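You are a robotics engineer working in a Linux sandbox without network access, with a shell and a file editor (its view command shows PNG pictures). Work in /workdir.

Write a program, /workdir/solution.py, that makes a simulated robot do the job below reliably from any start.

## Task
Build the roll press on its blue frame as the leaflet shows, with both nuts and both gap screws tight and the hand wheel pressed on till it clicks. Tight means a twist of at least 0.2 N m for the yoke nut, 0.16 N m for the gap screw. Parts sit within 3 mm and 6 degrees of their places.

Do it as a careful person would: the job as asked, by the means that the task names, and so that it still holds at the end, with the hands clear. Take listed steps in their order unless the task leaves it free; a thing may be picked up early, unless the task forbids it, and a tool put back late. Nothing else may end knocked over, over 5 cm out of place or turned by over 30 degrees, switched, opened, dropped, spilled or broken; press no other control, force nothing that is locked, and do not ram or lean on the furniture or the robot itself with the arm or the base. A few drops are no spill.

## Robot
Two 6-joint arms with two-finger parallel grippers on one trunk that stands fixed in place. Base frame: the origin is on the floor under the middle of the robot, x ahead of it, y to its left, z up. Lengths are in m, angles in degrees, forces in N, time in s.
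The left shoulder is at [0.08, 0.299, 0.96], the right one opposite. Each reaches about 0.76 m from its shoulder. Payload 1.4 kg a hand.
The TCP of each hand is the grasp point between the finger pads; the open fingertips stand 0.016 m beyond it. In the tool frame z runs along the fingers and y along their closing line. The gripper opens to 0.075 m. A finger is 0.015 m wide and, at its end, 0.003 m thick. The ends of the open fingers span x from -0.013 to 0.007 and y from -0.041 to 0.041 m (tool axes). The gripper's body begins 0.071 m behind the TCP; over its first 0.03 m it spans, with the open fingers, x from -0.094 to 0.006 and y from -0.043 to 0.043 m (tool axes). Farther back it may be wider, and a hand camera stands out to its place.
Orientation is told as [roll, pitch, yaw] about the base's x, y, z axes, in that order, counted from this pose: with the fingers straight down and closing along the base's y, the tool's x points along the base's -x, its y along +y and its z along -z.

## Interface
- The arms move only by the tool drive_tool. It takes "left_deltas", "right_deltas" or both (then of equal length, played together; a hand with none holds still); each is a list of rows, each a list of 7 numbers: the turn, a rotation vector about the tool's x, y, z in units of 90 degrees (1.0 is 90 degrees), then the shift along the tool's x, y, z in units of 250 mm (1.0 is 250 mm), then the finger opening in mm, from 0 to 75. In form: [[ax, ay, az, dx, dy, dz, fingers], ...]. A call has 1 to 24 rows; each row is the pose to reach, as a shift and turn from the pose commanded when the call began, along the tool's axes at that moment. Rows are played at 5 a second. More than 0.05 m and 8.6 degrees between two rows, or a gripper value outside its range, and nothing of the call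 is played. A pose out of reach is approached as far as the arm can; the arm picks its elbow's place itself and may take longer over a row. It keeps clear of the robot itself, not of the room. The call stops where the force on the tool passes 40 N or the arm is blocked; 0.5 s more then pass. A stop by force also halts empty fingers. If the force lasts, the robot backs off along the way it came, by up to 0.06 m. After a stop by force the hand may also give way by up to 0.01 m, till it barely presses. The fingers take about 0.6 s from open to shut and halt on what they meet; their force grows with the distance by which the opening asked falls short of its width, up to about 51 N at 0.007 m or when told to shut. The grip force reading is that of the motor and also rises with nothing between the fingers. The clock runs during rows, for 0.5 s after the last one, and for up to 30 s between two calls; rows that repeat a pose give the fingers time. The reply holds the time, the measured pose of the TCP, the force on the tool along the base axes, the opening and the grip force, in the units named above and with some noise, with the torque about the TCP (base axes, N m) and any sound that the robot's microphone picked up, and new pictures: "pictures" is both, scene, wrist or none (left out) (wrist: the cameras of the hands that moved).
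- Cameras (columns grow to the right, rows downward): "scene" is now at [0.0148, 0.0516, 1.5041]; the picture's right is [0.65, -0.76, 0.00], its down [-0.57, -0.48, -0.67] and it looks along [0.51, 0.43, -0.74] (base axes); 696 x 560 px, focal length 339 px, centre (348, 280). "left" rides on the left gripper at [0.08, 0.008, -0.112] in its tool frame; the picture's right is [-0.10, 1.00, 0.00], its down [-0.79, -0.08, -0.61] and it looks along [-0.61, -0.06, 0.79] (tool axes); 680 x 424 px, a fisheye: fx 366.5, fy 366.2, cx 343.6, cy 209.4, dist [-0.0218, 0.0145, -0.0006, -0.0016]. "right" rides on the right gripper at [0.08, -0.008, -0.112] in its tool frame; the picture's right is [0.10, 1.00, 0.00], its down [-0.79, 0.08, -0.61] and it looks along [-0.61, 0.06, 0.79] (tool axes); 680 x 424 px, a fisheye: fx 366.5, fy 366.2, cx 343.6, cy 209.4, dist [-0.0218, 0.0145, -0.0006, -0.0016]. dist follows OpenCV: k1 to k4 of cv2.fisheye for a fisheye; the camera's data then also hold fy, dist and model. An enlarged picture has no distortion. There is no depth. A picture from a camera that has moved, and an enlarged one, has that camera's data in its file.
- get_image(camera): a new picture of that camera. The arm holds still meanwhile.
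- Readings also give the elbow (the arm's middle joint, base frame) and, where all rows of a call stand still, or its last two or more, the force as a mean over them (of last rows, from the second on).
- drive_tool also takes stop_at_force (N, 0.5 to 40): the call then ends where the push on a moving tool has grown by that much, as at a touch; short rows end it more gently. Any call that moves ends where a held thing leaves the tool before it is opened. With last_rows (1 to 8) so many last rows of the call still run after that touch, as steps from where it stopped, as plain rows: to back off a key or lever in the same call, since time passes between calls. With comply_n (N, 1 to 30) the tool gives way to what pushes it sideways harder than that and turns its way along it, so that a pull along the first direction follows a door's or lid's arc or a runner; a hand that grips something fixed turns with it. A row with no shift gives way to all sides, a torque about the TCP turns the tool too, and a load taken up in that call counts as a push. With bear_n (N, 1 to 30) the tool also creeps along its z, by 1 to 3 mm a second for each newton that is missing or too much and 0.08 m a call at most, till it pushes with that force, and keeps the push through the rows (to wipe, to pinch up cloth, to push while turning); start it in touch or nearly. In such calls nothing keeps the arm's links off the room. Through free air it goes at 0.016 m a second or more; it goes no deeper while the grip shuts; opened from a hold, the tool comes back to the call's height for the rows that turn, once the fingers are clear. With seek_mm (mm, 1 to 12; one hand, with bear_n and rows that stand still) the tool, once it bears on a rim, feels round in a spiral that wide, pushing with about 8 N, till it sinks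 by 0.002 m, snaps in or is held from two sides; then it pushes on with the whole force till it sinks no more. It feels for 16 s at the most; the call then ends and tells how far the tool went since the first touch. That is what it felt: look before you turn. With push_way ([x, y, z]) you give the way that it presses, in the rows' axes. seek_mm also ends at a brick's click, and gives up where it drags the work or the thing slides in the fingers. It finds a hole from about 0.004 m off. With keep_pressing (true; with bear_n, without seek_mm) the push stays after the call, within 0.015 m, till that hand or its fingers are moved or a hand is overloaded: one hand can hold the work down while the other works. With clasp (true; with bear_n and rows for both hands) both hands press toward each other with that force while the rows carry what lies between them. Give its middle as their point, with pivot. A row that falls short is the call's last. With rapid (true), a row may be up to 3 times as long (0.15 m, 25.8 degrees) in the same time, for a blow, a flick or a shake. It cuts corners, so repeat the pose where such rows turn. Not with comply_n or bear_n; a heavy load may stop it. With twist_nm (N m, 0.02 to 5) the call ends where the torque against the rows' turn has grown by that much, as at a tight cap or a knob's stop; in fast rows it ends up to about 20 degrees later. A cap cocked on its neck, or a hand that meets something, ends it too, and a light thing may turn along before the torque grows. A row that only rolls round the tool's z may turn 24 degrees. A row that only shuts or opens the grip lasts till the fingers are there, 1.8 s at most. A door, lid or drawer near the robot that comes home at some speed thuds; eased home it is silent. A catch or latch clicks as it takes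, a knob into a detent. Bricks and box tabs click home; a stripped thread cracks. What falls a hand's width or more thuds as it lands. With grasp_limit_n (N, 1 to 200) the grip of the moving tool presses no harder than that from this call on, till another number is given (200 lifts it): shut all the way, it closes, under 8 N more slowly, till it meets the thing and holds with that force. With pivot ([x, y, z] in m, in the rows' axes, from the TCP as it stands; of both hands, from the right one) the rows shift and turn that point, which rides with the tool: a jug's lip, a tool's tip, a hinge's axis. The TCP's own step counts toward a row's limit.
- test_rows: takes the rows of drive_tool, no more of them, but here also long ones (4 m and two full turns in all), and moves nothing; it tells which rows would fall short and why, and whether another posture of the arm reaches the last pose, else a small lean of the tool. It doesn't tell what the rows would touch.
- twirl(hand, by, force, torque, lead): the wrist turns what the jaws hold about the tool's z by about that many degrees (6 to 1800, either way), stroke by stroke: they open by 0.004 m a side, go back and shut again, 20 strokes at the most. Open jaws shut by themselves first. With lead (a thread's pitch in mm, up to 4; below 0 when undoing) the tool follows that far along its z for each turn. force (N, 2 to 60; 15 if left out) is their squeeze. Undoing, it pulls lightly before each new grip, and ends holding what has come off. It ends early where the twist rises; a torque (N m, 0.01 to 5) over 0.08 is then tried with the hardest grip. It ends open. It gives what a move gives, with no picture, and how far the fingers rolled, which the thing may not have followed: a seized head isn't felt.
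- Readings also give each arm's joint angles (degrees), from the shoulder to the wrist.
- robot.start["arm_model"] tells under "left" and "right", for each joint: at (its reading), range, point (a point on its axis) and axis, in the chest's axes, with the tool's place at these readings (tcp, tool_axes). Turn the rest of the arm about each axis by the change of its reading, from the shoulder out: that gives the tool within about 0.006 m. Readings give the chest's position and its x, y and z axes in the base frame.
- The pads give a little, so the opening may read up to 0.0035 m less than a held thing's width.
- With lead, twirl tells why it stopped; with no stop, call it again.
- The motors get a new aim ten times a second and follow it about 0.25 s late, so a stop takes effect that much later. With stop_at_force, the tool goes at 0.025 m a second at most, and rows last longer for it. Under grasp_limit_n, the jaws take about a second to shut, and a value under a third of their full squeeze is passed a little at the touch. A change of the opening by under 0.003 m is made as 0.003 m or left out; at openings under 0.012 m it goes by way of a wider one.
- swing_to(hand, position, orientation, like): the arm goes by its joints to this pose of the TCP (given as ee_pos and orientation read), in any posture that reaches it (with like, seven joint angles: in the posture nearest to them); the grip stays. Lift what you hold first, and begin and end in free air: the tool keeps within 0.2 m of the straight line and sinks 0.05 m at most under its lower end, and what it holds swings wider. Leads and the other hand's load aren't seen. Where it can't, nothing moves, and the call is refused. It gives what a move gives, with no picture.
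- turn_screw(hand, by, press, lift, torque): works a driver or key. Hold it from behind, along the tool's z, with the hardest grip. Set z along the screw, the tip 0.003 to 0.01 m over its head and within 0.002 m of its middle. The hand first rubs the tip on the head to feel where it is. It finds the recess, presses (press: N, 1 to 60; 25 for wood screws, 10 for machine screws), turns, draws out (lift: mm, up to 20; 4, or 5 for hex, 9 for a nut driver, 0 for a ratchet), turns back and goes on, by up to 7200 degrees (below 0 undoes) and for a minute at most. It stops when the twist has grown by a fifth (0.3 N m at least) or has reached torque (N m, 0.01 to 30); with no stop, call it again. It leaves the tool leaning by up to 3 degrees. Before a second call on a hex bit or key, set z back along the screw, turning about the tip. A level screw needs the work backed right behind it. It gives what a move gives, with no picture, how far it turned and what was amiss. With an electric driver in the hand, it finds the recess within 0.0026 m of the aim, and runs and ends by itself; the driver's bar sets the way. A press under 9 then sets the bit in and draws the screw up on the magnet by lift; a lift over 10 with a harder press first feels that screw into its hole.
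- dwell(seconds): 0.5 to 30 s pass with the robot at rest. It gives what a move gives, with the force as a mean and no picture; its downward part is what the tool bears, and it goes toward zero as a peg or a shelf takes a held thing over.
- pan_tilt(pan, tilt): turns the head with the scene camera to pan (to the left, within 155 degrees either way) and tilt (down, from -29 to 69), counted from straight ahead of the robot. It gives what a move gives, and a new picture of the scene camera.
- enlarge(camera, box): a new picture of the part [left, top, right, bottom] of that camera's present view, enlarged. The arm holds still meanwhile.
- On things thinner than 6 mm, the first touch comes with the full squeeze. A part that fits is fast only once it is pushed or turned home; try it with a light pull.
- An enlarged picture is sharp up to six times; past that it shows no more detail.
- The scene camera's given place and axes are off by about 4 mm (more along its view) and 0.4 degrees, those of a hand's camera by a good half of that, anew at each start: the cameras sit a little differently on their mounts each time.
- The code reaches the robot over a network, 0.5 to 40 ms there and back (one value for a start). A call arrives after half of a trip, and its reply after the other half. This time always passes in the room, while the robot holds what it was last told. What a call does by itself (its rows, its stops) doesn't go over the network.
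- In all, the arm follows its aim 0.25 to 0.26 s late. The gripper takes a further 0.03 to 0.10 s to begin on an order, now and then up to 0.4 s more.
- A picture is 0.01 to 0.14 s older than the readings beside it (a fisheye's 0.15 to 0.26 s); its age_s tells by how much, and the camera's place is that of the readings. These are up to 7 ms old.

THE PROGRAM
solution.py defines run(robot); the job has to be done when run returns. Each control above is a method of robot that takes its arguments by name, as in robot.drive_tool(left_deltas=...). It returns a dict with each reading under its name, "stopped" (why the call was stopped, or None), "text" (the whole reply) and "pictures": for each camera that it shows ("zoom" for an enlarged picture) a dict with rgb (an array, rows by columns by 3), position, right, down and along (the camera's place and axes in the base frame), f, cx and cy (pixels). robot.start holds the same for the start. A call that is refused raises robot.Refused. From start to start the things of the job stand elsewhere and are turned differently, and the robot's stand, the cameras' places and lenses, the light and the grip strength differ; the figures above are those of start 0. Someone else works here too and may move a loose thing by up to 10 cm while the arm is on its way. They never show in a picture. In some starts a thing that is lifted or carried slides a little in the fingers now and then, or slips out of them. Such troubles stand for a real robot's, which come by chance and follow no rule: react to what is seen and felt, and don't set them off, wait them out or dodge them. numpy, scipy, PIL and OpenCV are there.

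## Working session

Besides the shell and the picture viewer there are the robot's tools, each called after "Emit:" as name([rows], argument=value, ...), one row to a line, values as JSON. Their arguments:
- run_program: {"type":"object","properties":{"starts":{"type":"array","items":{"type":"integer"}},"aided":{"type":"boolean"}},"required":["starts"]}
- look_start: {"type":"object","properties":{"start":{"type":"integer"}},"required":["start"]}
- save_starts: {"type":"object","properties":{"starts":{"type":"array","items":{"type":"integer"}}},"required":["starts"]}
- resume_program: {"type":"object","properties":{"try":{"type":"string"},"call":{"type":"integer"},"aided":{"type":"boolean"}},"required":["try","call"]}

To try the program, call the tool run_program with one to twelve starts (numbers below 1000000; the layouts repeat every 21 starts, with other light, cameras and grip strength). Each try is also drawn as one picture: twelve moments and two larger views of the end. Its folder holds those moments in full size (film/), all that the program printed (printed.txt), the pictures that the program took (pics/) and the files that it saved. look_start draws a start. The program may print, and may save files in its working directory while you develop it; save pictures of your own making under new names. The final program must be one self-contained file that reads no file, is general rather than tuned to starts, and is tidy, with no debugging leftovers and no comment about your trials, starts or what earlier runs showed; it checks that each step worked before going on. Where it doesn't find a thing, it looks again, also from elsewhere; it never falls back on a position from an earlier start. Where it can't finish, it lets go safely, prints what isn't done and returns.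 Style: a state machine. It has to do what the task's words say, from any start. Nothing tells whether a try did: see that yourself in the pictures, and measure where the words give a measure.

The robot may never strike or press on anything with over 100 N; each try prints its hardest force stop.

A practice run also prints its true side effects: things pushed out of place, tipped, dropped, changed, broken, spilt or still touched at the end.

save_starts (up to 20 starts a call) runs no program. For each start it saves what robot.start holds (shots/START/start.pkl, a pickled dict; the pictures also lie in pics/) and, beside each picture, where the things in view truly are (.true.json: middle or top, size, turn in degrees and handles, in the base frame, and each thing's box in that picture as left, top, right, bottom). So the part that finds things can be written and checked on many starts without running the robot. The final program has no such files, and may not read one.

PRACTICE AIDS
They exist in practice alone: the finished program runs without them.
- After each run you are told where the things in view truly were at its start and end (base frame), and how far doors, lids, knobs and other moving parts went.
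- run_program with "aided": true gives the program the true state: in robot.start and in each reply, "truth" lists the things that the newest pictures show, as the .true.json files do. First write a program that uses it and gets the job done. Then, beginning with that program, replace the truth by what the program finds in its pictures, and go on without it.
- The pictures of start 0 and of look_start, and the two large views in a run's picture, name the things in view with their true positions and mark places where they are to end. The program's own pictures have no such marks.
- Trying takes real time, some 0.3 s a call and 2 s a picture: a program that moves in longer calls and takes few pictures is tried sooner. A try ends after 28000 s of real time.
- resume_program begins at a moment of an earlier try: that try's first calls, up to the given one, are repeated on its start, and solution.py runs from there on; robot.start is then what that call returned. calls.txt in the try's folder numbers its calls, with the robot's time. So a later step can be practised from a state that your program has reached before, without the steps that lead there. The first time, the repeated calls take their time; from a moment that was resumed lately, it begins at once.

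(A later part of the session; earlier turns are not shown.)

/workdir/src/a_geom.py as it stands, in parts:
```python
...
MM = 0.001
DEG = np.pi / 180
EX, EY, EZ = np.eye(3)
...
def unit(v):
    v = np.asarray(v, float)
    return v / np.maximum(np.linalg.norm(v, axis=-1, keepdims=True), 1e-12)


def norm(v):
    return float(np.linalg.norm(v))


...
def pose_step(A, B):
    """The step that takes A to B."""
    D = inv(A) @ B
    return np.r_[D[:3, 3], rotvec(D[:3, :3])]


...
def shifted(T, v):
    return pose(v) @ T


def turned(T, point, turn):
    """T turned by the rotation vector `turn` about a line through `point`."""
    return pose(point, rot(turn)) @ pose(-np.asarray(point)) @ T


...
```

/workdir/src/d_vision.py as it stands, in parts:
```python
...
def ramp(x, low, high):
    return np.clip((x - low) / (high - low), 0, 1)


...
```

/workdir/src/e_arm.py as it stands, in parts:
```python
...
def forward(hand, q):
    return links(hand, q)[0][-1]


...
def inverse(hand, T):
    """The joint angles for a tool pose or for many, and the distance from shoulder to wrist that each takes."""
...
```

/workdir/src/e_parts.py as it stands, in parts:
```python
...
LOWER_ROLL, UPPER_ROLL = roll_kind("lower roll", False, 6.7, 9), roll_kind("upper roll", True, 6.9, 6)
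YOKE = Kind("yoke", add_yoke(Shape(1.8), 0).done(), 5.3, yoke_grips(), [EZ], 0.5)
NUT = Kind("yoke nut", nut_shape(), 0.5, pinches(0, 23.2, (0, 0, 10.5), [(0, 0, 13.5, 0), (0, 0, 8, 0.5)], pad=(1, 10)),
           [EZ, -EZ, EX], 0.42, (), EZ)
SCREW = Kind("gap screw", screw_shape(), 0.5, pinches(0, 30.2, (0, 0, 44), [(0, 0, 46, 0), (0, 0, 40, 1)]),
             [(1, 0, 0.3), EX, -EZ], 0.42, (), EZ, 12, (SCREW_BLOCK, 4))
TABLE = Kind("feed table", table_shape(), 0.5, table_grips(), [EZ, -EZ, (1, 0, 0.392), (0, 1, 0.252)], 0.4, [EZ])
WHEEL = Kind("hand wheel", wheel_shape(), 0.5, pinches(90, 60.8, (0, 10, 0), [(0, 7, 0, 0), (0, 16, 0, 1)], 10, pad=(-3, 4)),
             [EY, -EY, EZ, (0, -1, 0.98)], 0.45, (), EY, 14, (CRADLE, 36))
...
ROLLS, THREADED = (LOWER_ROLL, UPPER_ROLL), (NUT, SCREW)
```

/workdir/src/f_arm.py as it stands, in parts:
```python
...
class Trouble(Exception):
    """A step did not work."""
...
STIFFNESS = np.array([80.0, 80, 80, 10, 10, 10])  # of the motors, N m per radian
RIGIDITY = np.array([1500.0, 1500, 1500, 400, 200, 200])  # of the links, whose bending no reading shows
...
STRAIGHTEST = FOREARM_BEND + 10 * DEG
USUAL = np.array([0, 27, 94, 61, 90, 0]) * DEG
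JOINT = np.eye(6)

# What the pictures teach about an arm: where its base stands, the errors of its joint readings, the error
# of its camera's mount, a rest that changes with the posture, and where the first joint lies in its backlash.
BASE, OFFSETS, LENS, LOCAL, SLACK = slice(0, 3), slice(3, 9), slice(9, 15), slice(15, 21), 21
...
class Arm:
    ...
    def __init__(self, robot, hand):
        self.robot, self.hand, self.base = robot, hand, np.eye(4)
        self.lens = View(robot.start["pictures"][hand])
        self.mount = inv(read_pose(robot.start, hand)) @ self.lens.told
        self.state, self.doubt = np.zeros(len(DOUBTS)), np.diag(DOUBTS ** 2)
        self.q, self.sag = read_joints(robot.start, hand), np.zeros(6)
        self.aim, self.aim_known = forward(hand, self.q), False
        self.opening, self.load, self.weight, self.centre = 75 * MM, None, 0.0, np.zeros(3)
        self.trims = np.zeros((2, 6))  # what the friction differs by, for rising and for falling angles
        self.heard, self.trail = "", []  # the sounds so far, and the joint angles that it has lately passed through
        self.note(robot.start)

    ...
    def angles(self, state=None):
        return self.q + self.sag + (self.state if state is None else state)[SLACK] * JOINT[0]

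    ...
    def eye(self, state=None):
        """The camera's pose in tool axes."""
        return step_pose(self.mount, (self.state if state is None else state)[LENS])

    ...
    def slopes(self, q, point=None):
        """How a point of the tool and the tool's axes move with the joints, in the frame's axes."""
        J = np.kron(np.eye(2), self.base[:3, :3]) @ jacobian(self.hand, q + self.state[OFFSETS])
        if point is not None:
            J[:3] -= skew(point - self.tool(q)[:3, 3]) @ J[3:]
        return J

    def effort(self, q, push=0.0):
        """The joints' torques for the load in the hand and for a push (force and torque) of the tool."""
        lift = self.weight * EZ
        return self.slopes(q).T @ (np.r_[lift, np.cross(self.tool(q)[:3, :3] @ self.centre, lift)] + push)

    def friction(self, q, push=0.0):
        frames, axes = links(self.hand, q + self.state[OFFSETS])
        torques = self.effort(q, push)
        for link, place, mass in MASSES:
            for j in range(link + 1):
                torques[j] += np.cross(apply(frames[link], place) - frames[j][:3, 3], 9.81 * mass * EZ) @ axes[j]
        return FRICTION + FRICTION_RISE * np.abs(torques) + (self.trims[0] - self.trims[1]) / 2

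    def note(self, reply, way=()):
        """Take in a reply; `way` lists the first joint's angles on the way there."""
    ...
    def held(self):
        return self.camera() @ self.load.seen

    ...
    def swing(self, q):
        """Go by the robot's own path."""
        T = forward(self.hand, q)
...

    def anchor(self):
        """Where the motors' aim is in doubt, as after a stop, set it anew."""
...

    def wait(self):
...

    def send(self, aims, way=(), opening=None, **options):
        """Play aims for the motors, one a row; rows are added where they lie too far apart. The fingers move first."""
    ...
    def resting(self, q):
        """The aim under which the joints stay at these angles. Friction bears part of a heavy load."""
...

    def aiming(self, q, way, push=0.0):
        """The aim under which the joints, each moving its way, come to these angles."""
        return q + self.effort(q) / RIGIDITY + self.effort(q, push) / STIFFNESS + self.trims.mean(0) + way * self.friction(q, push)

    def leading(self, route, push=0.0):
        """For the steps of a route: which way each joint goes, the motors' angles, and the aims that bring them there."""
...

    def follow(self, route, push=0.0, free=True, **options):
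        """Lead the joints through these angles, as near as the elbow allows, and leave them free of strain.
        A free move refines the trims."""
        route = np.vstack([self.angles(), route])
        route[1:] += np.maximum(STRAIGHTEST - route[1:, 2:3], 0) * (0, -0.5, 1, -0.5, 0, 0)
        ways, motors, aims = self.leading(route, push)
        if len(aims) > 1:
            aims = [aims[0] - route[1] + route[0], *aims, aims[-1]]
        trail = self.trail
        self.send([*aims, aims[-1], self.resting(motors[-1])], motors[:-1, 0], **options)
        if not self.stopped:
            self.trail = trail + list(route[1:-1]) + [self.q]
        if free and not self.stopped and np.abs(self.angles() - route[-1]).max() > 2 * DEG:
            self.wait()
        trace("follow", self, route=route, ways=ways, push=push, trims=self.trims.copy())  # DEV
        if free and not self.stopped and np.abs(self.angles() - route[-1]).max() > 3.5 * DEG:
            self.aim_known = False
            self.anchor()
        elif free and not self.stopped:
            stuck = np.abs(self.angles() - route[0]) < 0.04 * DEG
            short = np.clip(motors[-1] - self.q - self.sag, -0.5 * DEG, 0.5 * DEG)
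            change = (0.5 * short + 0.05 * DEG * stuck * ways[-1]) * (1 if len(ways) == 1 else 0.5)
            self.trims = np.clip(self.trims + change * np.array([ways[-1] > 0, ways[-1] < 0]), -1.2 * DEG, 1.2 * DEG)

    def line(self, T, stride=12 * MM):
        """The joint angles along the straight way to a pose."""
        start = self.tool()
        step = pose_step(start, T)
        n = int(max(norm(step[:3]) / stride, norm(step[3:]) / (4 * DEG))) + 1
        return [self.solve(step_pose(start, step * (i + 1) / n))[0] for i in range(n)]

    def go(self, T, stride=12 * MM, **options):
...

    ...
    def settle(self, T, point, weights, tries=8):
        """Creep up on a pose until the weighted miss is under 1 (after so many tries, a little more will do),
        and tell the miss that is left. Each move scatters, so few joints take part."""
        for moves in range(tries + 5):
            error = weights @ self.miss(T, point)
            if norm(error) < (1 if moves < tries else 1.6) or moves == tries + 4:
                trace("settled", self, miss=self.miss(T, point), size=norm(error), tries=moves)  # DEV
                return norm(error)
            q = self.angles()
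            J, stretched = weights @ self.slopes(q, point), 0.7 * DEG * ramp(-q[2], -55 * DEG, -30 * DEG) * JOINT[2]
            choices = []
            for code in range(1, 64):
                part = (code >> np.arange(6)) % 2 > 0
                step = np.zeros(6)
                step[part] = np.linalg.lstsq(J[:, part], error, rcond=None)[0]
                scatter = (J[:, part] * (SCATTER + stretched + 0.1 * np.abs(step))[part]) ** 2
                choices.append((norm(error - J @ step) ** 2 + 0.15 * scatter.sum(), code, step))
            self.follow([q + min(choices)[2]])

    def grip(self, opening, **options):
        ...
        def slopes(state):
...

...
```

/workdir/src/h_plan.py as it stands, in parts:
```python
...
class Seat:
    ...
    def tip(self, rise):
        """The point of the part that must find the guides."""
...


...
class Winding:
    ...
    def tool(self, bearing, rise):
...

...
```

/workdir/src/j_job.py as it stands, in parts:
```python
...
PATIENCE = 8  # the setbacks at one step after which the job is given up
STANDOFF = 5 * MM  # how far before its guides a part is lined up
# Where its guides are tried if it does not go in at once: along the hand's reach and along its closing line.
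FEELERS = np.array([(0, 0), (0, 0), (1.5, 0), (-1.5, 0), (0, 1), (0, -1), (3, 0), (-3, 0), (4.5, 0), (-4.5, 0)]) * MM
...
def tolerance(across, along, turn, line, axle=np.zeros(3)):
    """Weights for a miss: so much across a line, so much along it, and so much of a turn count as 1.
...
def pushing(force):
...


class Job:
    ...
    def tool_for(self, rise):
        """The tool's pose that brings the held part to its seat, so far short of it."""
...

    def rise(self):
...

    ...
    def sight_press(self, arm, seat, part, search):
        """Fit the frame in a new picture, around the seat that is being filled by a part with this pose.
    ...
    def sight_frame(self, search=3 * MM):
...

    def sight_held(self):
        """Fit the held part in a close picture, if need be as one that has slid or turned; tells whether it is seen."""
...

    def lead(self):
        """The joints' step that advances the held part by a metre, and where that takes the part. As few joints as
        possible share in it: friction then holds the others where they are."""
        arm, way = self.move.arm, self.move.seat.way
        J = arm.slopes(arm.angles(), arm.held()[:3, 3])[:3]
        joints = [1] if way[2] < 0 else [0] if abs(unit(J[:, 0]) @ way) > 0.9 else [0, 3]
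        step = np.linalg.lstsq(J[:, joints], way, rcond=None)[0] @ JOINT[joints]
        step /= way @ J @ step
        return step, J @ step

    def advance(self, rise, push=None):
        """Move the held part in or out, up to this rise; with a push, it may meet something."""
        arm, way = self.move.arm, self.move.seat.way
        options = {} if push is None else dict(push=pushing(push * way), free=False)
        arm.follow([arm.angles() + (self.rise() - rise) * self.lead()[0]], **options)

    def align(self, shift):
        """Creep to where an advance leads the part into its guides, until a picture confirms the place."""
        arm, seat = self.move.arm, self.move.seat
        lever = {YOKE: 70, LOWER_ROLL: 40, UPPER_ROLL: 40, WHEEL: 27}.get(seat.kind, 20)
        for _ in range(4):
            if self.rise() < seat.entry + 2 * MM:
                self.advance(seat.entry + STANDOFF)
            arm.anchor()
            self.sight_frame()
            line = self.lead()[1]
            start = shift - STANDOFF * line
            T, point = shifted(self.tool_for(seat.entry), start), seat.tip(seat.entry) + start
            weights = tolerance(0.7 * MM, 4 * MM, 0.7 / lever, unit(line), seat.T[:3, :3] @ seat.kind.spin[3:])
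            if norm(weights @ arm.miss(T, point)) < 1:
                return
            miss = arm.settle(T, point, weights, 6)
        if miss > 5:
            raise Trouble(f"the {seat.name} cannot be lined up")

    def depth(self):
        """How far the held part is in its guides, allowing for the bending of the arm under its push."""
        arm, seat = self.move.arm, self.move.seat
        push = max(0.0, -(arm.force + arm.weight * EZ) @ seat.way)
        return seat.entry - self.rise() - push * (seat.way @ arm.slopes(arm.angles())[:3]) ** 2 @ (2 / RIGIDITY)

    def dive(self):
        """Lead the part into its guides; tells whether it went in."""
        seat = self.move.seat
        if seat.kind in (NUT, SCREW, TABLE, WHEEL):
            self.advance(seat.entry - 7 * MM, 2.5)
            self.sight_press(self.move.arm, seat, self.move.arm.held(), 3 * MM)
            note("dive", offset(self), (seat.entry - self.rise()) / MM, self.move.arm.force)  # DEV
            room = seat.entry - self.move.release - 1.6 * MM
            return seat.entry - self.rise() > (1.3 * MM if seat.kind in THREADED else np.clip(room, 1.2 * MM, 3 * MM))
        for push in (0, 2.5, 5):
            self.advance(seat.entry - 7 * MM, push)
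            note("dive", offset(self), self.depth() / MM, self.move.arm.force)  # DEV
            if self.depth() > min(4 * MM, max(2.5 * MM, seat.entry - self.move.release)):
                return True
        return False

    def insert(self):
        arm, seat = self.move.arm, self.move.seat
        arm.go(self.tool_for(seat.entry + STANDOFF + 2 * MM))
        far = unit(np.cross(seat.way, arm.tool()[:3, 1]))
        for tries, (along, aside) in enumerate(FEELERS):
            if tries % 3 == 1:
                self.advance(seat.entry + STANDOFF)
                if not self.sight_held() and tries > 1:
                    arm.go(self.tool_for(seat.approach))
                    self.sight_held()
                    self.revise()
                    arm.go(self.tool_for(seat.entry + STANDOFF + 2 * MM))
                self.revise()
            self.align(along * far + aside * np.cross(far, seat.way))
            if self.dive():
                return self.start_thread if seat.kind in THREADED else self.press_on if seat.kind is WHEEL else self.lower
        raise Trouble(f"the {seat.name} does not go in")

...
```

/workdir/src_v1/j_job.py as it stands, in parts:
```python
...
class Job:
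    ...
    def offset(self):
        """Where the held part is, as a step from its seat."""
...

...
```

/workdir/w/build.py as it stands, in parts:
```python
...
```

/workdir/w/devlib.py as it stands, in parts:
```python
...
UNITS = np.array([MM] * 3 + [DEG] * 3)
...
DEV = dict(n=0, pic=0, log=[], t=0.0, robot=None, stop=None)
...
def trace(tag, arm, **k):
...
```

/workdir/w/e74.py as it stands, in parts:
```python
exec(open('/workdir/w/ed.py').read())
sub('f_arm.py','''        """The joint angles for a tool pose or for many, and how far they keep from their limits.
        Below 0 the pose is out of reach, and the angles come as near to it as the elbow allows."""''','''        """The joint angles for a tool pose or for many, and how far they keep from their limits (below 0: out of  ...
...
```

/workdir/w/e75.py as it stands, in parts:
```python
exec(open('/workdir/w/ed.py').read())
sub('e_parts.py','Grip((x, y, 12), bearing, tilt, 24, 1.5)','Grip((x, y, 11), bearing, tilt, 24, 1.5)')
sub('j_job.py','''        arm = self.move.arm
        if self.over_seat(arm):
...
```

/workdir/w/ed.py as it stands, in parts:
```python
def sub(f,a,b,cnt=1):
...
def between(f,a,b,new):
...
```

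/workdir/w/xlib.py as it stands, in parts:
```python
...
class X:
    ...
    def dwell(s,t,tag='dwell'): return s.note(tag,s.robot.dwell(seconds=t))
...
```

```bash
cd /workdir && ls runs/045_start234/c12[23]*; cat > w/t91.py <<'EOF'
# autocorrelation of the elbow's drift while it is asked to rest
import pickle,numpy as np,glob,sys
D=np.degrees
pairs={k:[] for k in (1,2,3,5,8)}
allv=[]
for r in sorted(glob.glob('/workdir/runs/04[35]_*')):
    L=[e for e in pickle.load(open(r+'/log.pkl','rb')) if e['tag']=='follow']
    v=[(e['n'],e['hand'],D(e['angles']-e['route'][-1])[2]*np.sin(e['q'][2]-np.radians(13.8))*2.26) if len(e['route'])==2 and e['ways'][-1][2]==0 and D(e['q'][2])<52 and np.abs(e['ways']).sum()>0 else None for e in L]
    for k in pairs:
        pairs[k]+=[(a[2],b[2]) for a,b in zip(v,v[k:]) if a and b and a[1]==b[1] and b[0]-a[0]<3*k+2]
    allv+=[a[2] for a in v if a]
print(len(allv),np.mean(allv),np.std(allv))
for k,p in pairs.items(): print(k,len(p),np.corrcoef(np.array(p).T)[0,1].round(2))
EOF
python3 w/t91.py
cat > w/x61.py <<'EOF'
def EXPERIMENT(job):
    arm = job.move.arm; robot = job.robot; hand = arm.hand
    arm.go(shifted(arm.tool(), 10 * MM * EZ))
    q0 = inverse(hand, arm.aim)[0]; q0 = q0 + (30 * DEG - q0[2]) * np.array([0, -.5, 1, -.5, 0, 0]); print(q0 / DEG)
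    def series(name, steps, n=40, j=1, pause=0):
        arm.swing(q0); qs = [arm.q / DEG]
        for i in range(n):
            arm.send([q0 + s * DEG * JOINT[j] for s in steps(1 - 2 * (i % 2))]); qs.append(arm.q / DEG)
            if pause: robot.dwell(seconds=pause)
        qs = np.array(qs); print(name, "J3", " ".join(f"{x:.1f}" for x in qs[:, 2]))
    series("J2 1", lambda w: [w] * 3)
    series("J2 2 relax", lambda w: [2 * w, 2 * w, 0])
    series("J4 2 relax", lambda w: [2 * w, 2 * w, 0], j=3)
    series("J1 .3", lambda w: [.3 * w] * 3, j=0)
    series("J1 .3 pause", lambda w: [.3 * w] * 3, j=0, n=20, pause=6)
EOF
python3 w/build.py resume=045_start234:1236 x=w/x61.py
```

```text
runs/045_start234/c1220_choose.ck
runs/045_start234/c1220_complete.ck
runs/045_start234/c1220_pick.ck
runs/045_start234/c1230_carry.ck
runs/045_start234/c1236_insert.ck
3001 0.04822308934769628 0.6078566101961076
1 2405 0.35
2 2176 0.23
3 2018 0.13
5 1758 0.06
8 1492 0.04
/workdir/runs/045_start234/c1236_insert.ck
```

Emit:
resume_program(try="045_start234", call=1236)

```text
start 234: the program ran to its end; ended at 2837 s after 206 calls; force stops 0; side effects: cal table0 is still touched; picture: runs/051_start234/film.png
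truly, at the start (base frame, m): lower roll middle [0.436, 0.344, 0.771], turned -9.0 degrees; long-ended upper roll middle [0.505, 0.322, 0.771], turned -9.0 degrees; press yoke middle [0.701, 0.244, 0.746], turned -97.0 degrees; half bearing middle [0.445, 0.138, 0.749], turned -90.0 degrees; double bearing middle [0.4, -0.058, 0.757], turned -110.0 degrees; half bearing middle [0.454, -0.197, 0.749], turned -65.0 degrees; feed table middle [0.653, -0.219, 0.758], turned -114.0 degrees; half bearing middle [0.43, 0.073, 0.749], turned -85.0 degrees; double bearing middle [0.407, -0.14, 0.757], turned -99.0 degrees; half bearing middle [0.449, -0.259, 0.749], turned -113.0 degrees; feed table middle [0.736, -0.34, 0.758], turned -52.0 degrees; yoke nut middle [0.56, -0.281, 0.749], turned -52.0 degrees; gap screw middle [0.568, -0.349, 0.77], turned -86.0 degrees; yoke nut middle [0.509, -0.273, 0.749], turned -79.0 degrees; gap screw middle [0.572, -0.408, 0.77], turned -86.0 degrees; hand wheel middle [0.564, -0.193, 0.776], turned 20.0 degrees
truly, at the end (base frame, m): lower roll middle [0.59, 0.015, 0.789], turned 180.0 degrees; long-ended upper roll middle [0.59, 0.003, 0.824], turned 0.0 degrees; press yoke middle [0.59, 0.009, 0.852], turned -90.0 degrees; half bearing middle [0.59, 0.076, 0.781], turned -90.0 degrees; double bearing middle [0.59, -0.057, 0.807], turned -90.0 degrees; half bearing middle [0.59, 0.076, 0.833], turned -90.0 degrees; feed table middle [0.639, -0.001, 0.856], turned -90.0 degrees; half bearing middle [0.59, -0.056, 0.781], turned -90.0 degrees; double bearing middle [0.59, 0.076, 0.807], turned -90.0 degrees; half bearing middle [0.59, -0.056, 0.833], turned -90.0 degrees; feed table middle [0.736, -0.34, 0.758], turned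 -52.0 degrees; yoke nut middle [0.616, -0.056, 0.867], turned -27.0 degrees; gap screw middle [0.59, 0.075, 0.87], turned -31.0 degrees; yoke nut middle [0.564, 0.076, 0.867], turned -38.0 degrees; gap screw middle [0.59, -0.057, 0.87], turned -49.0 degrees; hand wheel middle [0.564, -0.193, 0.776], turned 20.0 degrees
[ 31.62  67.77  30.    31.71 111.67  27.33]
J2 1 J3 30.3 30.4 30.5 33.0 33.1 34.2 34.9 33.4 33.9 35.1 32.0 31.5 30.9 30.4 28.9 29.1 29.4 32.7 32.3 30.5 29.3 29.1 29.8 30.5 31.2 32.3 32.2 35.4 34.6 34.3 34.7 35.2 34.8 35.5 34.7 34.5 34.4 32.6 32.8 33.0 31.7
J2 2 relax J3 30.9 29.4 30.0 29.8 29.0 30.9 27.6 30.4 31.2 33.0 32.8 34.7 32.5 32.2 31.4 28.3 30.2 27.9 31.5 28.1 32.5 33.2 30.4 28.7 31.3 32.6 33.0 32.7 30.9 31.7 29.6 29.0 30.2 31.3 32.5 30.3 30.3 30.4 30.4 29.0 31.0
J4 2 relax J3 32.5 29.9 30.6 30.9 29.3 29.6 30.2 31.0 30.4 31.2 31.9 32.4 30.6 30.6 29.8 29.5 31.4 30.2 31.0 33.3 32.2 31.6 32.4 32.3 31.3 31.0 31.2 31.7 30.6 31.6 29.5 31.0 29.9 28.7 29.1 29.5 30.3 30.8 29.0 31.4 30.6
J1 .3 J3 30.9 29.9 31.0 30.5 30.3 30.3 30.0 29.9 27.3 27.8 28.5 29.2 29.1 28.4 30.5 30.3 30.6 29.0 29.1 29.2 28.9 29.0 30.5 29.7 29.5 29.6 29.5 30.3 30.6 31.1 31.0 29.5 30.7 31.4 30.3 29.5 30.4 30.0 28.9 30.3 31.5
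J1 .3 pause J3 29.3 30.3 32.7 31.2 31.6 29.7 29.9 30.7 31.9 31.7 31.7 29.9 30.0 30.5 30.2 30.2 30.7 31.5 31.3 31.6 30.8
```

```bash
cd /workdir; ls -ld --time-style=full-iso runs/04[6-9]* runs/05* | cut -c30-; ls --time-style=full-iso -l runs/046_start223 runs/051_start234 | cut -c24- | head -30
```

```text
 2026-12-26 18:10:34.822790816 +0000 runs/046_start223
 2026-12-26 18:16:42.306806316 +0000 runs/047_start223
 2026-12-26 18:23:19.342823062 +0000 runs/048_start223
 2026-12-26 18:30:29.202841193 +0000 runs/049_start223
 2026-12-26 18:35:59.206855112 +0000 runs/050_start223
 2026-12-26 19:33:56.511001779 +0000 runs/051_start234


t   21468 1970-01-01 00:00:00.000000000 +0000 calls.txt
t    4096 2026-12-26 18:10:34.810790816 +0000 film
t 1521626 1970-01-01 00:00:00.000000000 +0000 film.png
t    1172 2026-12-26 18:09:23.756748871 +0000 log.pkl
t     832 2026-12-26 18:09:23.752559668 +0000 printed.txt
t  135042 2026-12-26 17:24:57.675395012 +0000 solution.py



t   32544 1970-01-01 00:00:00.000000000 +0000 calls.txt
t    4096 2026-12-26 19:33:56.487001778 +0000 film
t 1380774 1970-01-01 00:00:00.000000000 +0000 film.png
t    1076 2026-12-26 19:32:15.393418610 +0000 log.pkl
t    1029 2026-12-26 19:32:15.390617278 +0000 printed.txt
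t  134905 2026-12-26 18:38:22.629428158 +0000 solution.py
```

```bash
cd /workdir && cp -r src src_v2 && cat w/ed.py && cat > w/e80.py <<'EOF'
exec(open('/workdir/w/ed.py').read())
sub('f_arm.py','''JOINT = np.eye(6)
''','''JOINT = np.eye(6)
ELBOW = np.array([0, -0.5, 1, -0.5, 0, 0])  # the joints' step that draws the hand in toward the shoulder
LINGER = 0.82  # how much of the aim's error is still there after a row
''')
sub('f_arm.py','''        self.heard, self.trail =''','''        self.wander = 0.0  # how far the aim is off along ELBOW, where a stretched arm shows it most
        self.heard, self.trail =''')
sub('f_arm.py','''        return q + self.effort(q) / RIGIDITY + self.effort(q, push) / STIFFNESS + self.trims.mean(0) + way * self.friction(q, push)
''','''        bent = self.effort(q) / RIGIDITY + self.effort(q, push) / STIFFNESS
        return q + bent + self.trims.mean(0) - self.wander * ELBOW + way * self.friction(q, push)

    def stretch(self):
        """From 0 for a well bent elbow to 1 for a nearly straight one."""
        return float(ramp(-self.q[2], -60 * DEG, -35 * DEG))
''')
between('f_arm.py','    def follow(self','    def line(self','''    def follow(self, route, push=0.0, free=True, relax=True, **options):
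        """Lead the joints through these angles, as near as the elbow allows, and leave them free of strain if so told."""
        route = np.vstack([self.angles(), route])
        route[1:] += np.maximum(STRAIGHTEST - route[1:, 2:3], 0) * ELBOW
        self.wander *= LINGER ** (len(route) - 1 + relax)
        ways, motors, aims = self.leading(route, push)
        if len(aims) > 1:
            aims = [aims[0] - route[1] + route[0], *aims, aims[-1]]
        trail = self.trail
        self.send([*aims, aims[-1]] + [self.resting(motors[-1])] * relax, motors[:-1, 0], **options)
        if not self.stopped:
            self.trail = trail + list(route[1:-1]) + [self.q]
        if free and not self.stopped and np.abs(self.angles() - route[-1]).max() > 2 * DEG:
            self.wait()
        trace("follow", self, route=route, ways=ways, push=push, trims=self.trims.copy(), wander=self.wander)  # DEV
        if free and not self.stopped and np.abs(self.angles() - route[-1]).max() > (3.5 + 3 * self.stretch()) * DEG:
            self.aim_known = False
            self.anchor()
        elif free and not self.stopped:
            self.learn(motors[-1] - self.q - self.sag, self.angles() - route[0], ways)

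    def learn(self, short, moved, ways):
        """Refine the aims from how far the joints fell short in a free move."""
        way = ways[-1]
        slid = way[2] if len(ways) > 1 else np.sign(moved[2]) * ramp(abs(moved[2]), 0.2 * DEG, 0.5 * DEG)
        wander = self.stretch() * ((slid - way[2]) * self.friction(self.q)[2] - short[2])
        self.wander += wander
        short = np.clip(short + wander * ELBOW, -0.5 * DEG, 0.5 * DEG)
        change = (0.5 * short + 0.05 * DEG * (np.abs(moved) < 0.04 * DEG) * way) * (1 if len(ways) == 1 else 0.5)
        change *= 1 - self.stretch() * np.abs(ELBOW)
        self.trims = np.clip(self.trims + change * np.array([way > 0, way < 0]), -1.2 * DEG, 1.2 * DEG)

''')
sub('f_arm.py','''0.7 * DEG * ramp(-q[2], -55 * DEG, -30 * DEG) * JOINT[2]''','''0.4 * DEG * self.stretch() * JOINT[2]''')
sub('f_arm.py','''            self.follow([q + min(choices)[2]])
''','''            self.follow([q + min(choices)[2]], relax=self.stretch() == 0 or self.weight > 2)
''')
sub('j_job.py','''STANDOFF = 5 * MM  # how far before its guides a part is lined up
''','')
between('j_job.py','    def lead(self):','    def depth(self):','''    def lead(self):
        """The joints' step that advances the held part by a metre, and how that shifts and turns the part. As few joints
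        as possible share in it: friction then holds the others where they are."""
        arm, way = self.move.arm, self.move.seat.way
        J = arm.slopes(arm.angles(), self.move.seat.tip(self.rise()))
        joints = [1] if way[2] < 0 else [0] if abs(unit(J[:3, 0]) @ way) > 0.9 else [0, 3]
        step = np.linalg.lstsq(J[:3, joints], way, rcond=None)[0] @ JOINT[joints]
        step /= way @ J[:3] @ step
        return step, J[:3] @ step, J[3:] @ step

    def advance(self, rise, push=None, relax=True):
        """Move the held part in or out, up to this rise; with a push, it may meet something."""
        arm, way = self.move.arm, self.move.seat.way
        options = {} if push is None else dict(push=pushing(push * way), free=False)
        arm.follow([arm.angles() + (self.rise() - rise) * self.lead()[0]], relax=relax, **options)

    def standoff(self):
        """How far before its guides the part is lined up."""
        return (5 + 3 * self.move.arm.stretch() * (self.move.seat.kind is TABLE)) * MM

    def align(self, shift):
        """Creep to where an advance leads the part into its guides, until a picture confirms the place."""
        arm, seat = self.move.arm, self.move.seat
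        lever = {YOKE: 70, LOWER_ROLL: 40, UPPER_ROLL: 40, WHEEL: 27, TABLE: 32}.get(seat.kind, 20)
        standoff = self.standoff()
        for _ in range(4):
            if self.rise() < seat.entry + 2 * MM:
                self.advance(seat.entry + standoff)
            arm.anchor()
            self.sight_frame()
            _, line, turn = self.lead()
            point, start = seat.tip(seat.entry), shift - standoff * line
            T = shifted(turned(self.tool_for(seat.entry), point, -standoff * turn), start)
            weights = tolerance(0.7 * MM, standoff - 1 * MM, 0.7 / lever, unit(line), seat.T[:3, :3] @ seat.kind.spin[3:])
            if norm(weights @ arm.miss(T, point + start)) < 1 + 0.4 * arm.stretch():
                return
            miss = arm.settle(T, point + start, weights, 6)
        if miss > 5:
            raise Trouble(f"the {seat.name} cannot be lined up")

''')
between('j_job.py','        if seat.kind in (NUT, SCREW, TABLE, WHEEL):','        for push in (0, 2.5, 5):','''        if seat.kind in (NUT, SCREW, TABLE, WHEEL):
            if seat.kind is TABLE:
                self.advance(seat.entry - 12 * MM, 0, relax=False)
            else:
                self.advance(seat.entry - 7 * MM, 2.5)
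            self.sight_press(self.move.arm, seat, self.move.arm.held(), 3 * MM)
            note("dive", offset(self), (seat.entry - self.rise()) / MM, self.move.arm.force)  # DEV
            return seat.entry - self.rise() > {TABLE: 1.8, WHEEL: 3}.get(seat.kind, 1.3) * MM
''')
sub('j_job.py','''        arm.go(self.tool_for(seat.entry + STANDOFF + 2 * MM))
        far =''','''        before = seat.entry + self.standoff()
        arm.go(self.tool_for(before + 2 * MM))
        far =''')
sub('j_job.py','self.advance(seat.entry + STANDOFF)\n                if not','self.advance(before)\n                if not')
sub('j_job.py','arm.go(self.tool_for(seat.entry + STANDOFF + 2 * MM))','arm.go(self.tool_for(before + 2 * MM))')
EOF
python3 w/e80.py; grep -n STANDOFF src/*.py
cat > w/x62.py <<'EOF'
def EXPERIMENT(job):
    arm, seat = job.move.arm, job.move.seat
    arm.trims[:, 1:4] *= 0.5
    arm.go(job.tool_for(seat.entry + 10 * MM))
    for i in range(12):
        n = DEV["n"]
        try:
            job.align(np.zeros(3)); m = DEV["n"]; o = offset(job); j3 = arm.q[2] / DEG
            ok = job.dive()
            print(i, m - n, "J3 %.0f %.0f" % (j3, arm.q[2] / DEG), o.round(1), "->", offset(job).round(1), "%.1f" % ((seat.entry - job.rise()) / MM), ok, bool(arm.stopped))
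        except Trouble as t: print(i, t)
    job.advance(seat.entry + 10 * MM); job.sight_held()
EOF
python3 w/build.py resume=045_start223:895 x=w/x62.py
```

```text
def sub(f,a,b,cnt=1):
    f='/workdir/src/'+f; s=open(f).read(); assert s.count(a)>=1,(f,a); open(f,'w').write(s.replace(a,b,cnt))
def between(f,a,b,new):
    f='/workdir/src/'+f; s=open(f).read(); i=s.index(a); j=s.index(b,i); open(f,'w').write(s[:i]+new+s[j:])
/workdir/runs/045_start223/c0895_insert.ck
```

Emit:
resume_program(try="045_start223", call=895)

```text
start 223: the program ran to its end; ended at 2166 s after 170 calls; force stops 0; side effects: cal table1 is still touched; picture: runs/052_start223/film.png
truly, at the start (base frame, m): lower roll middle [0.458, 0.263, 0.771], turned 3.0 degrees; long-ended upper roll middle [0.53, 0.256, 0.771], turned 3.0 degrees; press yoke middle [0.646, 0.283, 0.746], turned -96.0 degrees; half bearing middle [0.4, 0.126, 0.749], turned -77.0 degrees; double bearing middle [0.475, -0.041, 0.757], turned -52.0 degrees; half bearing middle [0.414, -0.157, 0.749], turned -120.0 degrees; feed table middle [0.735, -0.222, 0.758], turned -108.0 degrees; half bearing middle [0.39, 0.033, 0.749], turned -92.0 degrees; double bearing middle [0.414, -0.06, 0.757], turned -99.0 degrees; half bearing middle [0.449, -0.245, 0.749], turned -87.0 degrees; feed table middle [0.63, -0.258, 0.758], turned -99.0 degrees; yoke nut middle [0.518, -0.14, 0.749], turned -87.0 degrees; gap screw middle [0.59, -0.349, 0.77], turned -109.0 degrees; yoke nut middle [0.442, -0.355, 0.749], turned -78.0 degrees; gap screw middle [0.57, -0.406, 0.77], turned -109.0 degrees; hand wheel middle [0.53, -0.208, 0.776], turned 14.0 degrees
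truly, at the end (base frame, m): lower roll middle [0.59, 0.015, 0.79], turned -180.0 degrees; long-ended upper roll middle [0.59, 0.004, 0.824], turned 0.0 degrees; press yoke middle [0.59, 0.009, 0.852], turned -90.0 degrees; half bearing middle [0.59, 0.076, 0.781], turned -90.0 degrees; double bearing middle [0.59, -0.056, 0.807], turned -90.0 degrees; half bearing middle [0.59, 0.076, 0.833], turned -90.0 degrees; feed table middle [0.735, -0.222, 0.758], turned -108.0 degrees; half bearing middle [0.59, -0.056, 0.781], turned -90.0 degrees; double bearing middle [0.59, 0.076, 0.807], turned -90.0 degrees; half bearing middle [0.59, -0.056, 0.833], turned -90.0 degrees; yoke nut middle [0.564, 0.076, 0.867], turned -63.0 degrees; gap screw middle [0.59, -0.057, 0.87], turned -72.0 degrees; yoke nut middle [0.616, -0.056, 0.867], turned -53.0 degrees; gap screw middle [0.59, 0.075, 0.87], turned -31.0 degrees; leaflet middle [0.915, -0.02, 0.873], turned -94.0 degrees; roll holder middle [0.494, 0.26, 0.756], turned -87.0 degrees
0 16 J3 26 26 [ 2.1  1.2 15.4  0.5 -1.   0.1] -> [-0.7  0.3  3.1 -0.   0.1  0.1] 6.5 True False
1 7 J3 25 25 [ 2.   1.4 19.3  0.4 -0.8  0.2] -> [-0.6  0.3  4.4  0.2  0.1  0.1] 5.2 True False
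2 25 J3 27 28 [ 1.8  0.9 14.4  0.5 -0.9 -0. ] -> [-1.2 -0.7  2.9  0.1 -0.2 -0. ] 6.7 True False
3 12 J3 29 29 [ 0.9  1.1 15.1  0.7 -0.9  0. ] -> [-1.4 -0.4  8.8  0.4 -0.3 -0.1] 0.8 False False
4 7 J3 29 30 [ 1.2  0.9 13.4  0.6 -1.   0.2] -> [-0.3  0.1  4.8  0.5 -0.5  0.1] 4.8 True False
5 4 J3 31 30 [ 0.7  0.8 13.4  0.8 -1.1  0.1] -> [ 1.2  1.2  8.   0.8 -1.   0.2] 1.6 False False
6 12 J3 30 30 [ 0.6  0.5 13.   0.6 -0.9  0.2] -> [-0.5 -0.1  5.   0.4 -0.4  0.3] 4.6 True False
7 7 J3 30 31 [ 1.2  1.  16.5  0.8 -1.2  0.4] -> [-0.4  0.1 11.6  0.4 -0.6  0.4] -2.0 False False
8 6 J3 30 30 [ 0.8  0.8 13.9  0.6 -1.1  0.4] -> [-0.2  0.2 12.   0.4 -0.6  0.4] -2.4 False False
9 11 J3 30 31 [ 0.8  0.4 16.7  0.6 -1.   0.2] -> [-2.2 -1.5  9.2  0.2 -0.3  0.1] 0.4 False False
10 10 J3 32 32 [ 0.9  0.2 12.6  0.5 -1.2  0.3] -> [-0.7 -0.3  5.4  0.3 -0.6  0.4] 4.2 True False
11 8 J3 32 34 [ 2.6  1.7 19.7  1.  -1.8  0.4] -> [-1.3 -0.5  8.4  0.5 -0.7  0.4] 1.2 False False
```

```bash
cd /workdir && cat > w/e81.py <<'EOF'
exec(open('/workdir/w/ed.py').read())
between('j_job.py','    def dive(self):','    def insert(self):','''    def dive(self):
        """Lead the part into its guides; tells whether it went in."""
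        arm, seat = self.move.arm, self.move.seat
        if seat.kind is TABLE:
            for depth in (14, 20, 26):
                if self.rise() > seat.entry - 3 * MM:
                    self.advance(seat.entry - depth * MM, 0, relax=False)
                    note("  down", offset(self), arm.force)  # DEV
        elif seat.kind in (NUT, SCREW, WHEEL):
            self.advance(seat.entry - 7 * MM, 2.5)
        else:
            for push in (0, 2.5, 5):
                self.advance(seat.entry - 7 * MM, push)
                note("dive", offset(self), self.depth() / MM, self.move.arm.force)  # DEV
                if self.depth() > min(4 * MM, max(2.5 * MM, seat.entry - self.move.release)):
                    return True
            return False
        self.sight_press(arm, seat, arm.held(), 3 * MM)
        note("dive", offset(self), (seat.entry - self.rise()) / MM, self.move.arm.force)  # DEV
        if seat.kind is TABLE:
            return seat.entry - self.rise() > 1.8 * MM and norm((arm.held() - seat.T)[:2, 3]) < 3 * MM
        return seat.entry - self.rise() > (3 if seat.kind is WHEEL else 1.3) * MM

''')
sub('j_job.py','''                return self.start_thread if seat.kind in THREADED else self.press_on if seat.kind is WHEEL else self.lower
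''','''                return {NUT: self.start_thread, SCREW: self.start_thread, TABLE: self.release, WHEEL: self.press_on}.get(seat.kind, self.lower)
''')
EOF
python3 w/e81.py; python3 w/build.py resume=045_start234:1236 x=w/x62.py
```

```text
/workdir/runs/045_start234/c1236_insert.ck
```

Emit:
resume_program(try="045_start234", call=1236)

```text
start 234: the program ran to its end; ended at 3087 s after 626 calls; force stops 1, the hardest at 40 N; side effects: cal table0 is still touched; cal nut0 is still touched; cal screw1 is still touched; picture: runs/053_start234/film.png
truly, at the start (base frame, m): lower roll middle [0.436, 0.344, 0.771], turned -9.0 degrees; long-ended upper roll middle [0.505, 0.322, 0.771], turned -9.0 degrees; press yoke middle [0.701, 0.244, 0.746], turned -97.0 degrees; half bearing middle [0.445, 0.138, 0.749], turned -90.0 degrees; double bearing middle [0.4, -0.058, 0.757], turned -110.0 degrees; half bearing middle [0.454, -0.197, 0.749], turned -65.0 degrees; feed table middle [0.653, -0.219, 0.758], turned -114.0 degrees; half bearing middle [0.43, 0.073, 0.749], turned -85.0 degrees; double bearing middle [0.407, -0.14, 0.757], turned -99.0 degrees; half bearing middle [0.449, -0.259, 0.749], turned -113.0 degrees; feed table middle [0.736, -0.34, 0.758], turned -52.0 degrees; yoke nut middle [0.56, -0.281, 0.749], turned -52.0 degrees; gap screw middle [0.568, -0.349, 0.77], turned -86.0 degrees; yoke nut middle [0.509, -0.273, 0.749], turned -79.0 degrees; gap screw middle [0.572, -0.408, 0.77], turned -86.0 degrees; hand wheel middle [0.564, -0.193, 0.776], turned 20.0 degrees
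truly, at the end (base frame, m): lower roll middle [0.59, 0.015, 0.789], turned 180.0 degrees; long-ended upper roll middle [0.59, 0.003, 0.824], turned 0.0 degrees; press yoke middle [0.59, 0.009, 0.852], turned -90.0 degrees; half bearing middle [0.59, 0.076, 0.781], turned -90.0 degrees; double bearing middle [0.59, -0.057, 0.807], turned -90.0 degrees; half bearing middle [0.59, 0.076, 0.833], turned -90.0 degrees; feed table middle [0.638, 0.007, 0.815], turned -90.0 degrees; half bearing middle [0.59, -0.056, 0.781], turned -90.0 degrees; double bearing middle [0.59, 0.076, 0.807], turned -90.0 degrees; half bearing middle [0.59, -0.056, 0.833], turned -90.0 degrees; feed table middle [0.736, -0.34, 0.758], turned -52.0 degrees; yoke nut middle [0.616, -0.056, 0.867], turned -27.0 degrees; gap screw middle [0.59, 0.075, 0.87], turned -31.0 degrees; yoke nut middle [0.564, 0.076, 0.867], turned -37.0 degrees; gap screw middle [0.59, -0.057, 0.87], turned -49.0 degrees; leaflet middle [0.923, 0.077, 0.873], turned -102.0 degrees
0 34 J3 34 34 [ 1.1  0.5 16.2 -0.1 -1.5 -0.2] -> [-3.4  1.9  8.5 -0.2 -1.1 -0.2] 1.1 False False
1 49 J3 40 38 [ 0.7  0.4 12.3 -0.5 -1.9 -0.1] -> [ 3.7  4.4  7.5  0.1 -2.7 -0.1] 2.1 False False
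2 47 J3 39 39 [-1.5 -1.  12.4 -0.4 -1.1 -0.4] -> [ 0.8  0.3  6.6 -0.3 -1.3 -0.5] 3.0 True False
3 15 J3 38 37 [ 2.3  1.8 20.3  0.1 -1.8 -0.3] -> [ 0.3  1.8  3.7 -0.  -1.3 -0.4] 5.9 True False
4 the rear feed table cannot be lined up
5 the rear feed table cannot be lined up
6 the rear feed table cannot be lined up
7 56 J3 34 28 [-2.2 -1.  12.7 -1.4 -0.5 -0.4] -> [15.6  7.1  1.8 -0.5 -3.6 -1.2] 7.9 False False
8 58 J3 32 33 [ 0.8 -0.1 14.2 -0.9 -1.6 -0.6] -> [-2.5 -2.   6.5 -1.5 -0.8 -0.6] 3.1 False False
9 56 J3 34 33 [ 3.5  2.9 18.6  0.6 -1.  -0. ] -> [ 2.1  2.   6.5  0.2 -0.3 -0. ] 3.1 True False
10 53 J3 31 31 [-0.9 -3.   3.4 -1.  -0.1 -0.6] -> [ 5.2 -1.1 13.2 -0.4 -1.7 -0.8] -3.6 False False
11 the rear feed table cannot be lined up
```

```bash
cd /workdir; cat > w/t81.py <<'EOF'
import pickle,numpy as np,sys
np.set_printoptions(precision=2,suppress=True,linewidth=190)
L=pickle.load(open(f'/workdir/runs/{sys.argv[1]}/log.pkl','rb'))
a,b=int(sys.argv[2]),int(sys.argv[3]); D=np.degrees
f=lambda v:' '.join('%5.2f'%x if abs(x)>0.005 else '    .' for x in v)
for e in L:
    if a<=e['n']<=b and e['tag']=='follow':
        r=e['route']; print(e['n'],len(r),round(D(e['q'][2])),'w',f(D(r[-1]-r[0])[:5]),'|g',f(D(e['angles']-r[0])[:5]),'|wd %.1f'%D(e.get('wander',0)),'t2',f(D(e['trims'][:,1])),'t4',f(D(e['trims'][:,3])),'F',e['wrench'][:3].round().astype(int))
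EOF
python3 w/t81.py 053_start234 1236 1300
```

```text
1237 4 32 w -0.18  4.25 -1.65 -0.77 -0.83 |g -0.12  5.84 -3.25 -1.86 -1.60 |wd 0.0 t2     . -0.21 t4  0.09  0.10 F [4 2 1]
1241 2 34 w     . -0.51     .  0.31  0.84 |g     . -0.79  1.02 -0.19  0.18 |wd -1.3 t2 -0.07 -0.21 t4  0.09  0.16 F [ 3  4 -1]
1242 2 35 w     . -0.18     . -0.17  0.64 |g     . -0.74  1.19 -0.80  0.27 |wd 0.6 t2 -0.07 -0.34 t4 -0.03  0.16 F [-2  1 -3]
1243 2 35 w     .     .     . -0.16  0.34 |g     .  0.92 -0.28 -1.48  0.84 |wd 2.3 t2 -0.07 -0.46 t4 -0.03  0.04 F [4 3 0]
1244 2 37 w     . -0.82     .  1.66 -0.51 |g     . -1.95  1.77  0.25 -0.59 |wd 1.4 t2 -0.07 -0.46 t4 -0.03  0.17 F [3 1 0]
1245 2 38 w     .  0.38     .  0.11     . |g     .  0.55  0.79  0.32 -0.35 |wd 3.3 t2 -0.07 -0.51 t4 -0.01  0.17 F [-3 -1  0]
1246 2 37 w     . -0.46     . -0.86  0.31 |g     . -0.80 -0.36 -1.07  0.32 |wd 4.0 t2 -0.20 -0.51 t4 -0.14  0.17 F [-2 -2 -1]
1248 2 34 w     .  0.43     .  0.60     . |g     .  2.66 -3.13  2.10  0.28 |wd 2.6 t2 -0.20 -0.37 t4 -0.14  0.30 F [0 0 1]
1250 2 37 w     . -0.93     .  0.95 -0.25 |g     . -2.56  2.90  0.04 -0.68 |wd -1.2 t2 -0.24 -0.37 t4 -0.02  0.30 F [ 1  1 -1]
1251 2 37 w     .  0.38     . -1.12  0.39 |g     .  1.19 -0.18 -1.33  0.41 |wd 1.9 t2 -0.24 -0.42 t4 -0.15  0.30 F [-4 -2 -1]
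1253 2 35 w     . -0.74     .  0.40     . |g     . -1.01 -2.29  2.49 -0.06 |wd 1.5 t2 -0.38 -0.42 t4 -0.15  0.38 F [-2 -1 -1]
1255 2 34 w     .  1.21     . -0.48  0.14 |g     .  1.13 -0.32 -0.42  0.04 |wd -1.5 t2 -0.38 -0.29 t4 -0.26  0.38 F [-1  0  0]
1256 2 34 w     .  0.20     .  0.16     . |g     .  0.16 -0.15  0.11 -0.01 |wd -1.8 t2 -0.26 -0.29 t4 -0.26  0.46 F [0 2 0]
1257 2 34 w     .  0.10     .  0.16     . |g     . -0.15  0.38 -0.19     . |wd -1.6 t2 -0.24 -0.29 t4 -0.23  0.46 F [-3 -1  0]
1261 2 34 w     .  0.42     . -0.30  0.31 |g     .  1.16 -0.21 -0.84  0.60 |wd -0.5 t2 -0.29 -0.29 t4 -0.27  0.46 F [-4 -2  0]
1262 2 33 w     . -0.67     .  0.76 -0.30 |g     . -0.40 -0.92  0.91 -0.08 |wd -0.7 t2 -0.42 -0.29 t4 -0.27  0.58 F [ 3  1 -2]
1263 2 34 w     .  0.11     .  0.52 -0.22 |g     .  0.81  0.44  0.11 -0.81 |wd -2.1 t2 -0.42 -0.17 t4 -0.14  0.58 F [ 2  2 -1]
1265 2 36 w     . -0.88     .  0.12  0.61 |g  0.13 -2.69  2.50 -0.79  0.79 |wd -0.7 t2 -0.54 -0.17 t4 -0.20  0.58 F [ 5  4 -1]
1266 2 38 w     .  0.71     . -0.80  0.21 |g  0.10 -0.03  1.50 -1.30  0.59 |wd 2.2 t2 -0.54 -0.14 t4 -0.33  0.58 F [-3 -1  0]
1268 2 35 w     .  0.14     . -0.60     . |g  0.02  1.70 -2.80  0.32 -0.02 |wd 3.6 t2 -0.62 -0.14 t4 -0.33  0.44 F [-4 -3 -1]
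1269 2 34 w     . -0.45     .  1.23     . |g     . -0.44 -0.73  2.00  0.01 |wd -0.2 t2 -0.54 -0.14 t4 -0.33  0.57 F [ 5  3 -1]
1272 2 34 w     .  1.89     .     .     . |g  0.05  1.05  0.18 -0.83  0.01 |wd -1.6 t2 -0.54 -0.01 t4 -0.31  0.57 F [-3 -2  2]
1277 2 37 w     . -0.83     .     .     . |g     . -1.50  2.51 -1.38 -0.02 |wd -1.1 t2 -0.54 -0.01 t4 -0.31  0.57 F [4 2 0]
1280 2 38 w -0.38 -0.30     . -0.86     . |g -0.05 -0.61  0.96 -0.63     . |wd 1.8 t2 -0.54 -0.15 t4 -0.31  0.57 F [-1  1 -1]
1281 2 37 w     .     .     . -1.10  0.93 |g     .  0.32 -0.85 -0.45  0.45 |wd 2.9 t2 -0.54 -0.28 t4 -0.31  0.43 F [ 0  1 -1]
1282 2 37 w     .     .     .     .  0.32 |g     .  0.02  0.16 -0.64  0.26 |wd 1.0 t2 -0.54 -0.28 t4 -0.31  0.49 F [ 0  2 -2]
1283 2 39 w     . -0.19     .  0.63     . |g     . -1.23  1.83  0.20 -0.18 |wd 0.9 t2 -0.54 -0.28 t4 -0.31  0.49 F [ 5  4 -2]
1284 2 40 w     .  0.30     . -0.88  0.23 |g     .  0.12  0.80 -1.11  0.39 |wd 2.7 t2 -0.54 -0.33 t4 -0.45  0.49 F [-1  0  1]
1285 2 40 w     . -0.15     . -0.25     . |g     . -0.53 -0.08 -0.06  0.09 |wd 3.4 t2 -0.69 -0.33 t4 -0.45  0.34 F [-1 -1 -1]
1286 2 40 w     .  0.36     . -0.14 -0.28 |g     .  0.66  0.49 -0.64 -0.28 |wd 2.8 t2 -0.69 -0.21 t4 -0.45  0.29 F [ 0  0 -1]
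1287 2 40 w     . -0.48     .  0.15     . |g     . -0.95 -0.18  0.26  0.08 |wd 3.2 t2 -0.84 -0.21 t4 -0.45  0.27 F [3 3 0]
1288 2 41 w     .  0.50     .     . -0.23 |g     .  0.18  0.55 -0.24 -0.09 |wd 2.5 t2 -0.84 -0.06 t4 -0.46  0.27 F [2 0 0]
1289 2 41 w     .  0.11     .     .     . |g     . -0.36  0.92 -0.49  0.09 |wd 3.1 t2 -0.93 -0.06 t4 -0.46  0.27 F [-4 -3  0]
1294 2 41 w     .     .     .  1.21 -0.80 |g     . -0.32  0.15  1.56 -0.38 |wd 3.7 t2 -1.00 -0.06 t4 -0.46  0.27 F [-3 -1 -1]
1295 2 40 w     .  0.22     . -0.44 -0.43 |g     .  0.37 -0.82 -0.27 -0.42 |wd 3.1 t2 -1.00 -0.06 t4 -0.59  0.27 F [-4 -3 -1]
1296 2 40 w     .  0.18     .  0.48     . |g     .  0.57  0.23  0.37  0.14 |wd 1.4 t2 -0.85 -0.06 t4 -0.59  0.41 F [2 1 1]
1297 2 40 w     . -0.49     .     . -0.12 |g     . -0.80 -0.50 -0.21 -0.33 |wd 1.3 t2 -1.01 -0.06 t4 -0.59  0.41 F [ 0 -1 -2]
1298 2 40 w     .  0.49     .  0.51     . |g     .  0.66 -0.05  0.75  0.03 |wd 0.1 t2 -1.01  0.09 t4 -0.59  0.41 F [1 0 0]
1299 2 40 w     . -0.15     . -0.16     . |g     . -0.45  0.85 -0.67  0.03 |wd 0.0 t2 -1.05  0.09 t4 -0.66  0.41 F [4 2 0]
```

```bash
cd /workdir && cat > w/x61.py <<'EOF'
def EXPERIMENT(job):
    arm = job.move.arm; robot = job.robot; hand = arm.hand
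    arm.go(shifted(arm.tool(), 10 * MM * EZ))
    q0 = inverse(hand, arm.aim)[0]; q0 = q0 + (30 * DEG - q0[2]) * ELBOW
    arm.swing(q0)
    def series(name, j, per, rows, n=6):
        qs = [arm.q / DEG]; size = pose_step(forward(hand, q0), forward(hand, q0 + per * DEG * JOINT[j])) / UNITS
        for i in range(n):
            ramp_ = np.arange(1, rows + 1) if i % 2 == 0 else np.arange(rows - 1, -1, -1)
            arm.send([q0 + s * per * DEG * JOINT[j] for s in ramp_]); qs.append(arm.q / DEG)
        qs = np.array(qs); print(name, "%.2f mm %.2f deg" % (norm(size[:3]), norm(size[3:])), "J3", " ".join(f"{x:.1f}" for x in qs[:, 2]), "| own", np.diff(qs[:, j]).round(2))
    series("J1", 0, 0.03, 20, 4)
    series("J1", 0, 0.042, 16, 4)
    series("J1", 0, 0.06, 12, 4)
    series("J1", 0, 0.08, 10, 4)
    series("J4", 3, 0.12, 16, 4)
    series("J6", 5, 0.25, 10, 4)
    series("J6", 5, 0.45, 6, 4)
EOF
python3 w/build.py resume=045_start234:1236 x=w/x61.py
```

```text
/workdir/runs/045_start234/c1236_insert.ck
```

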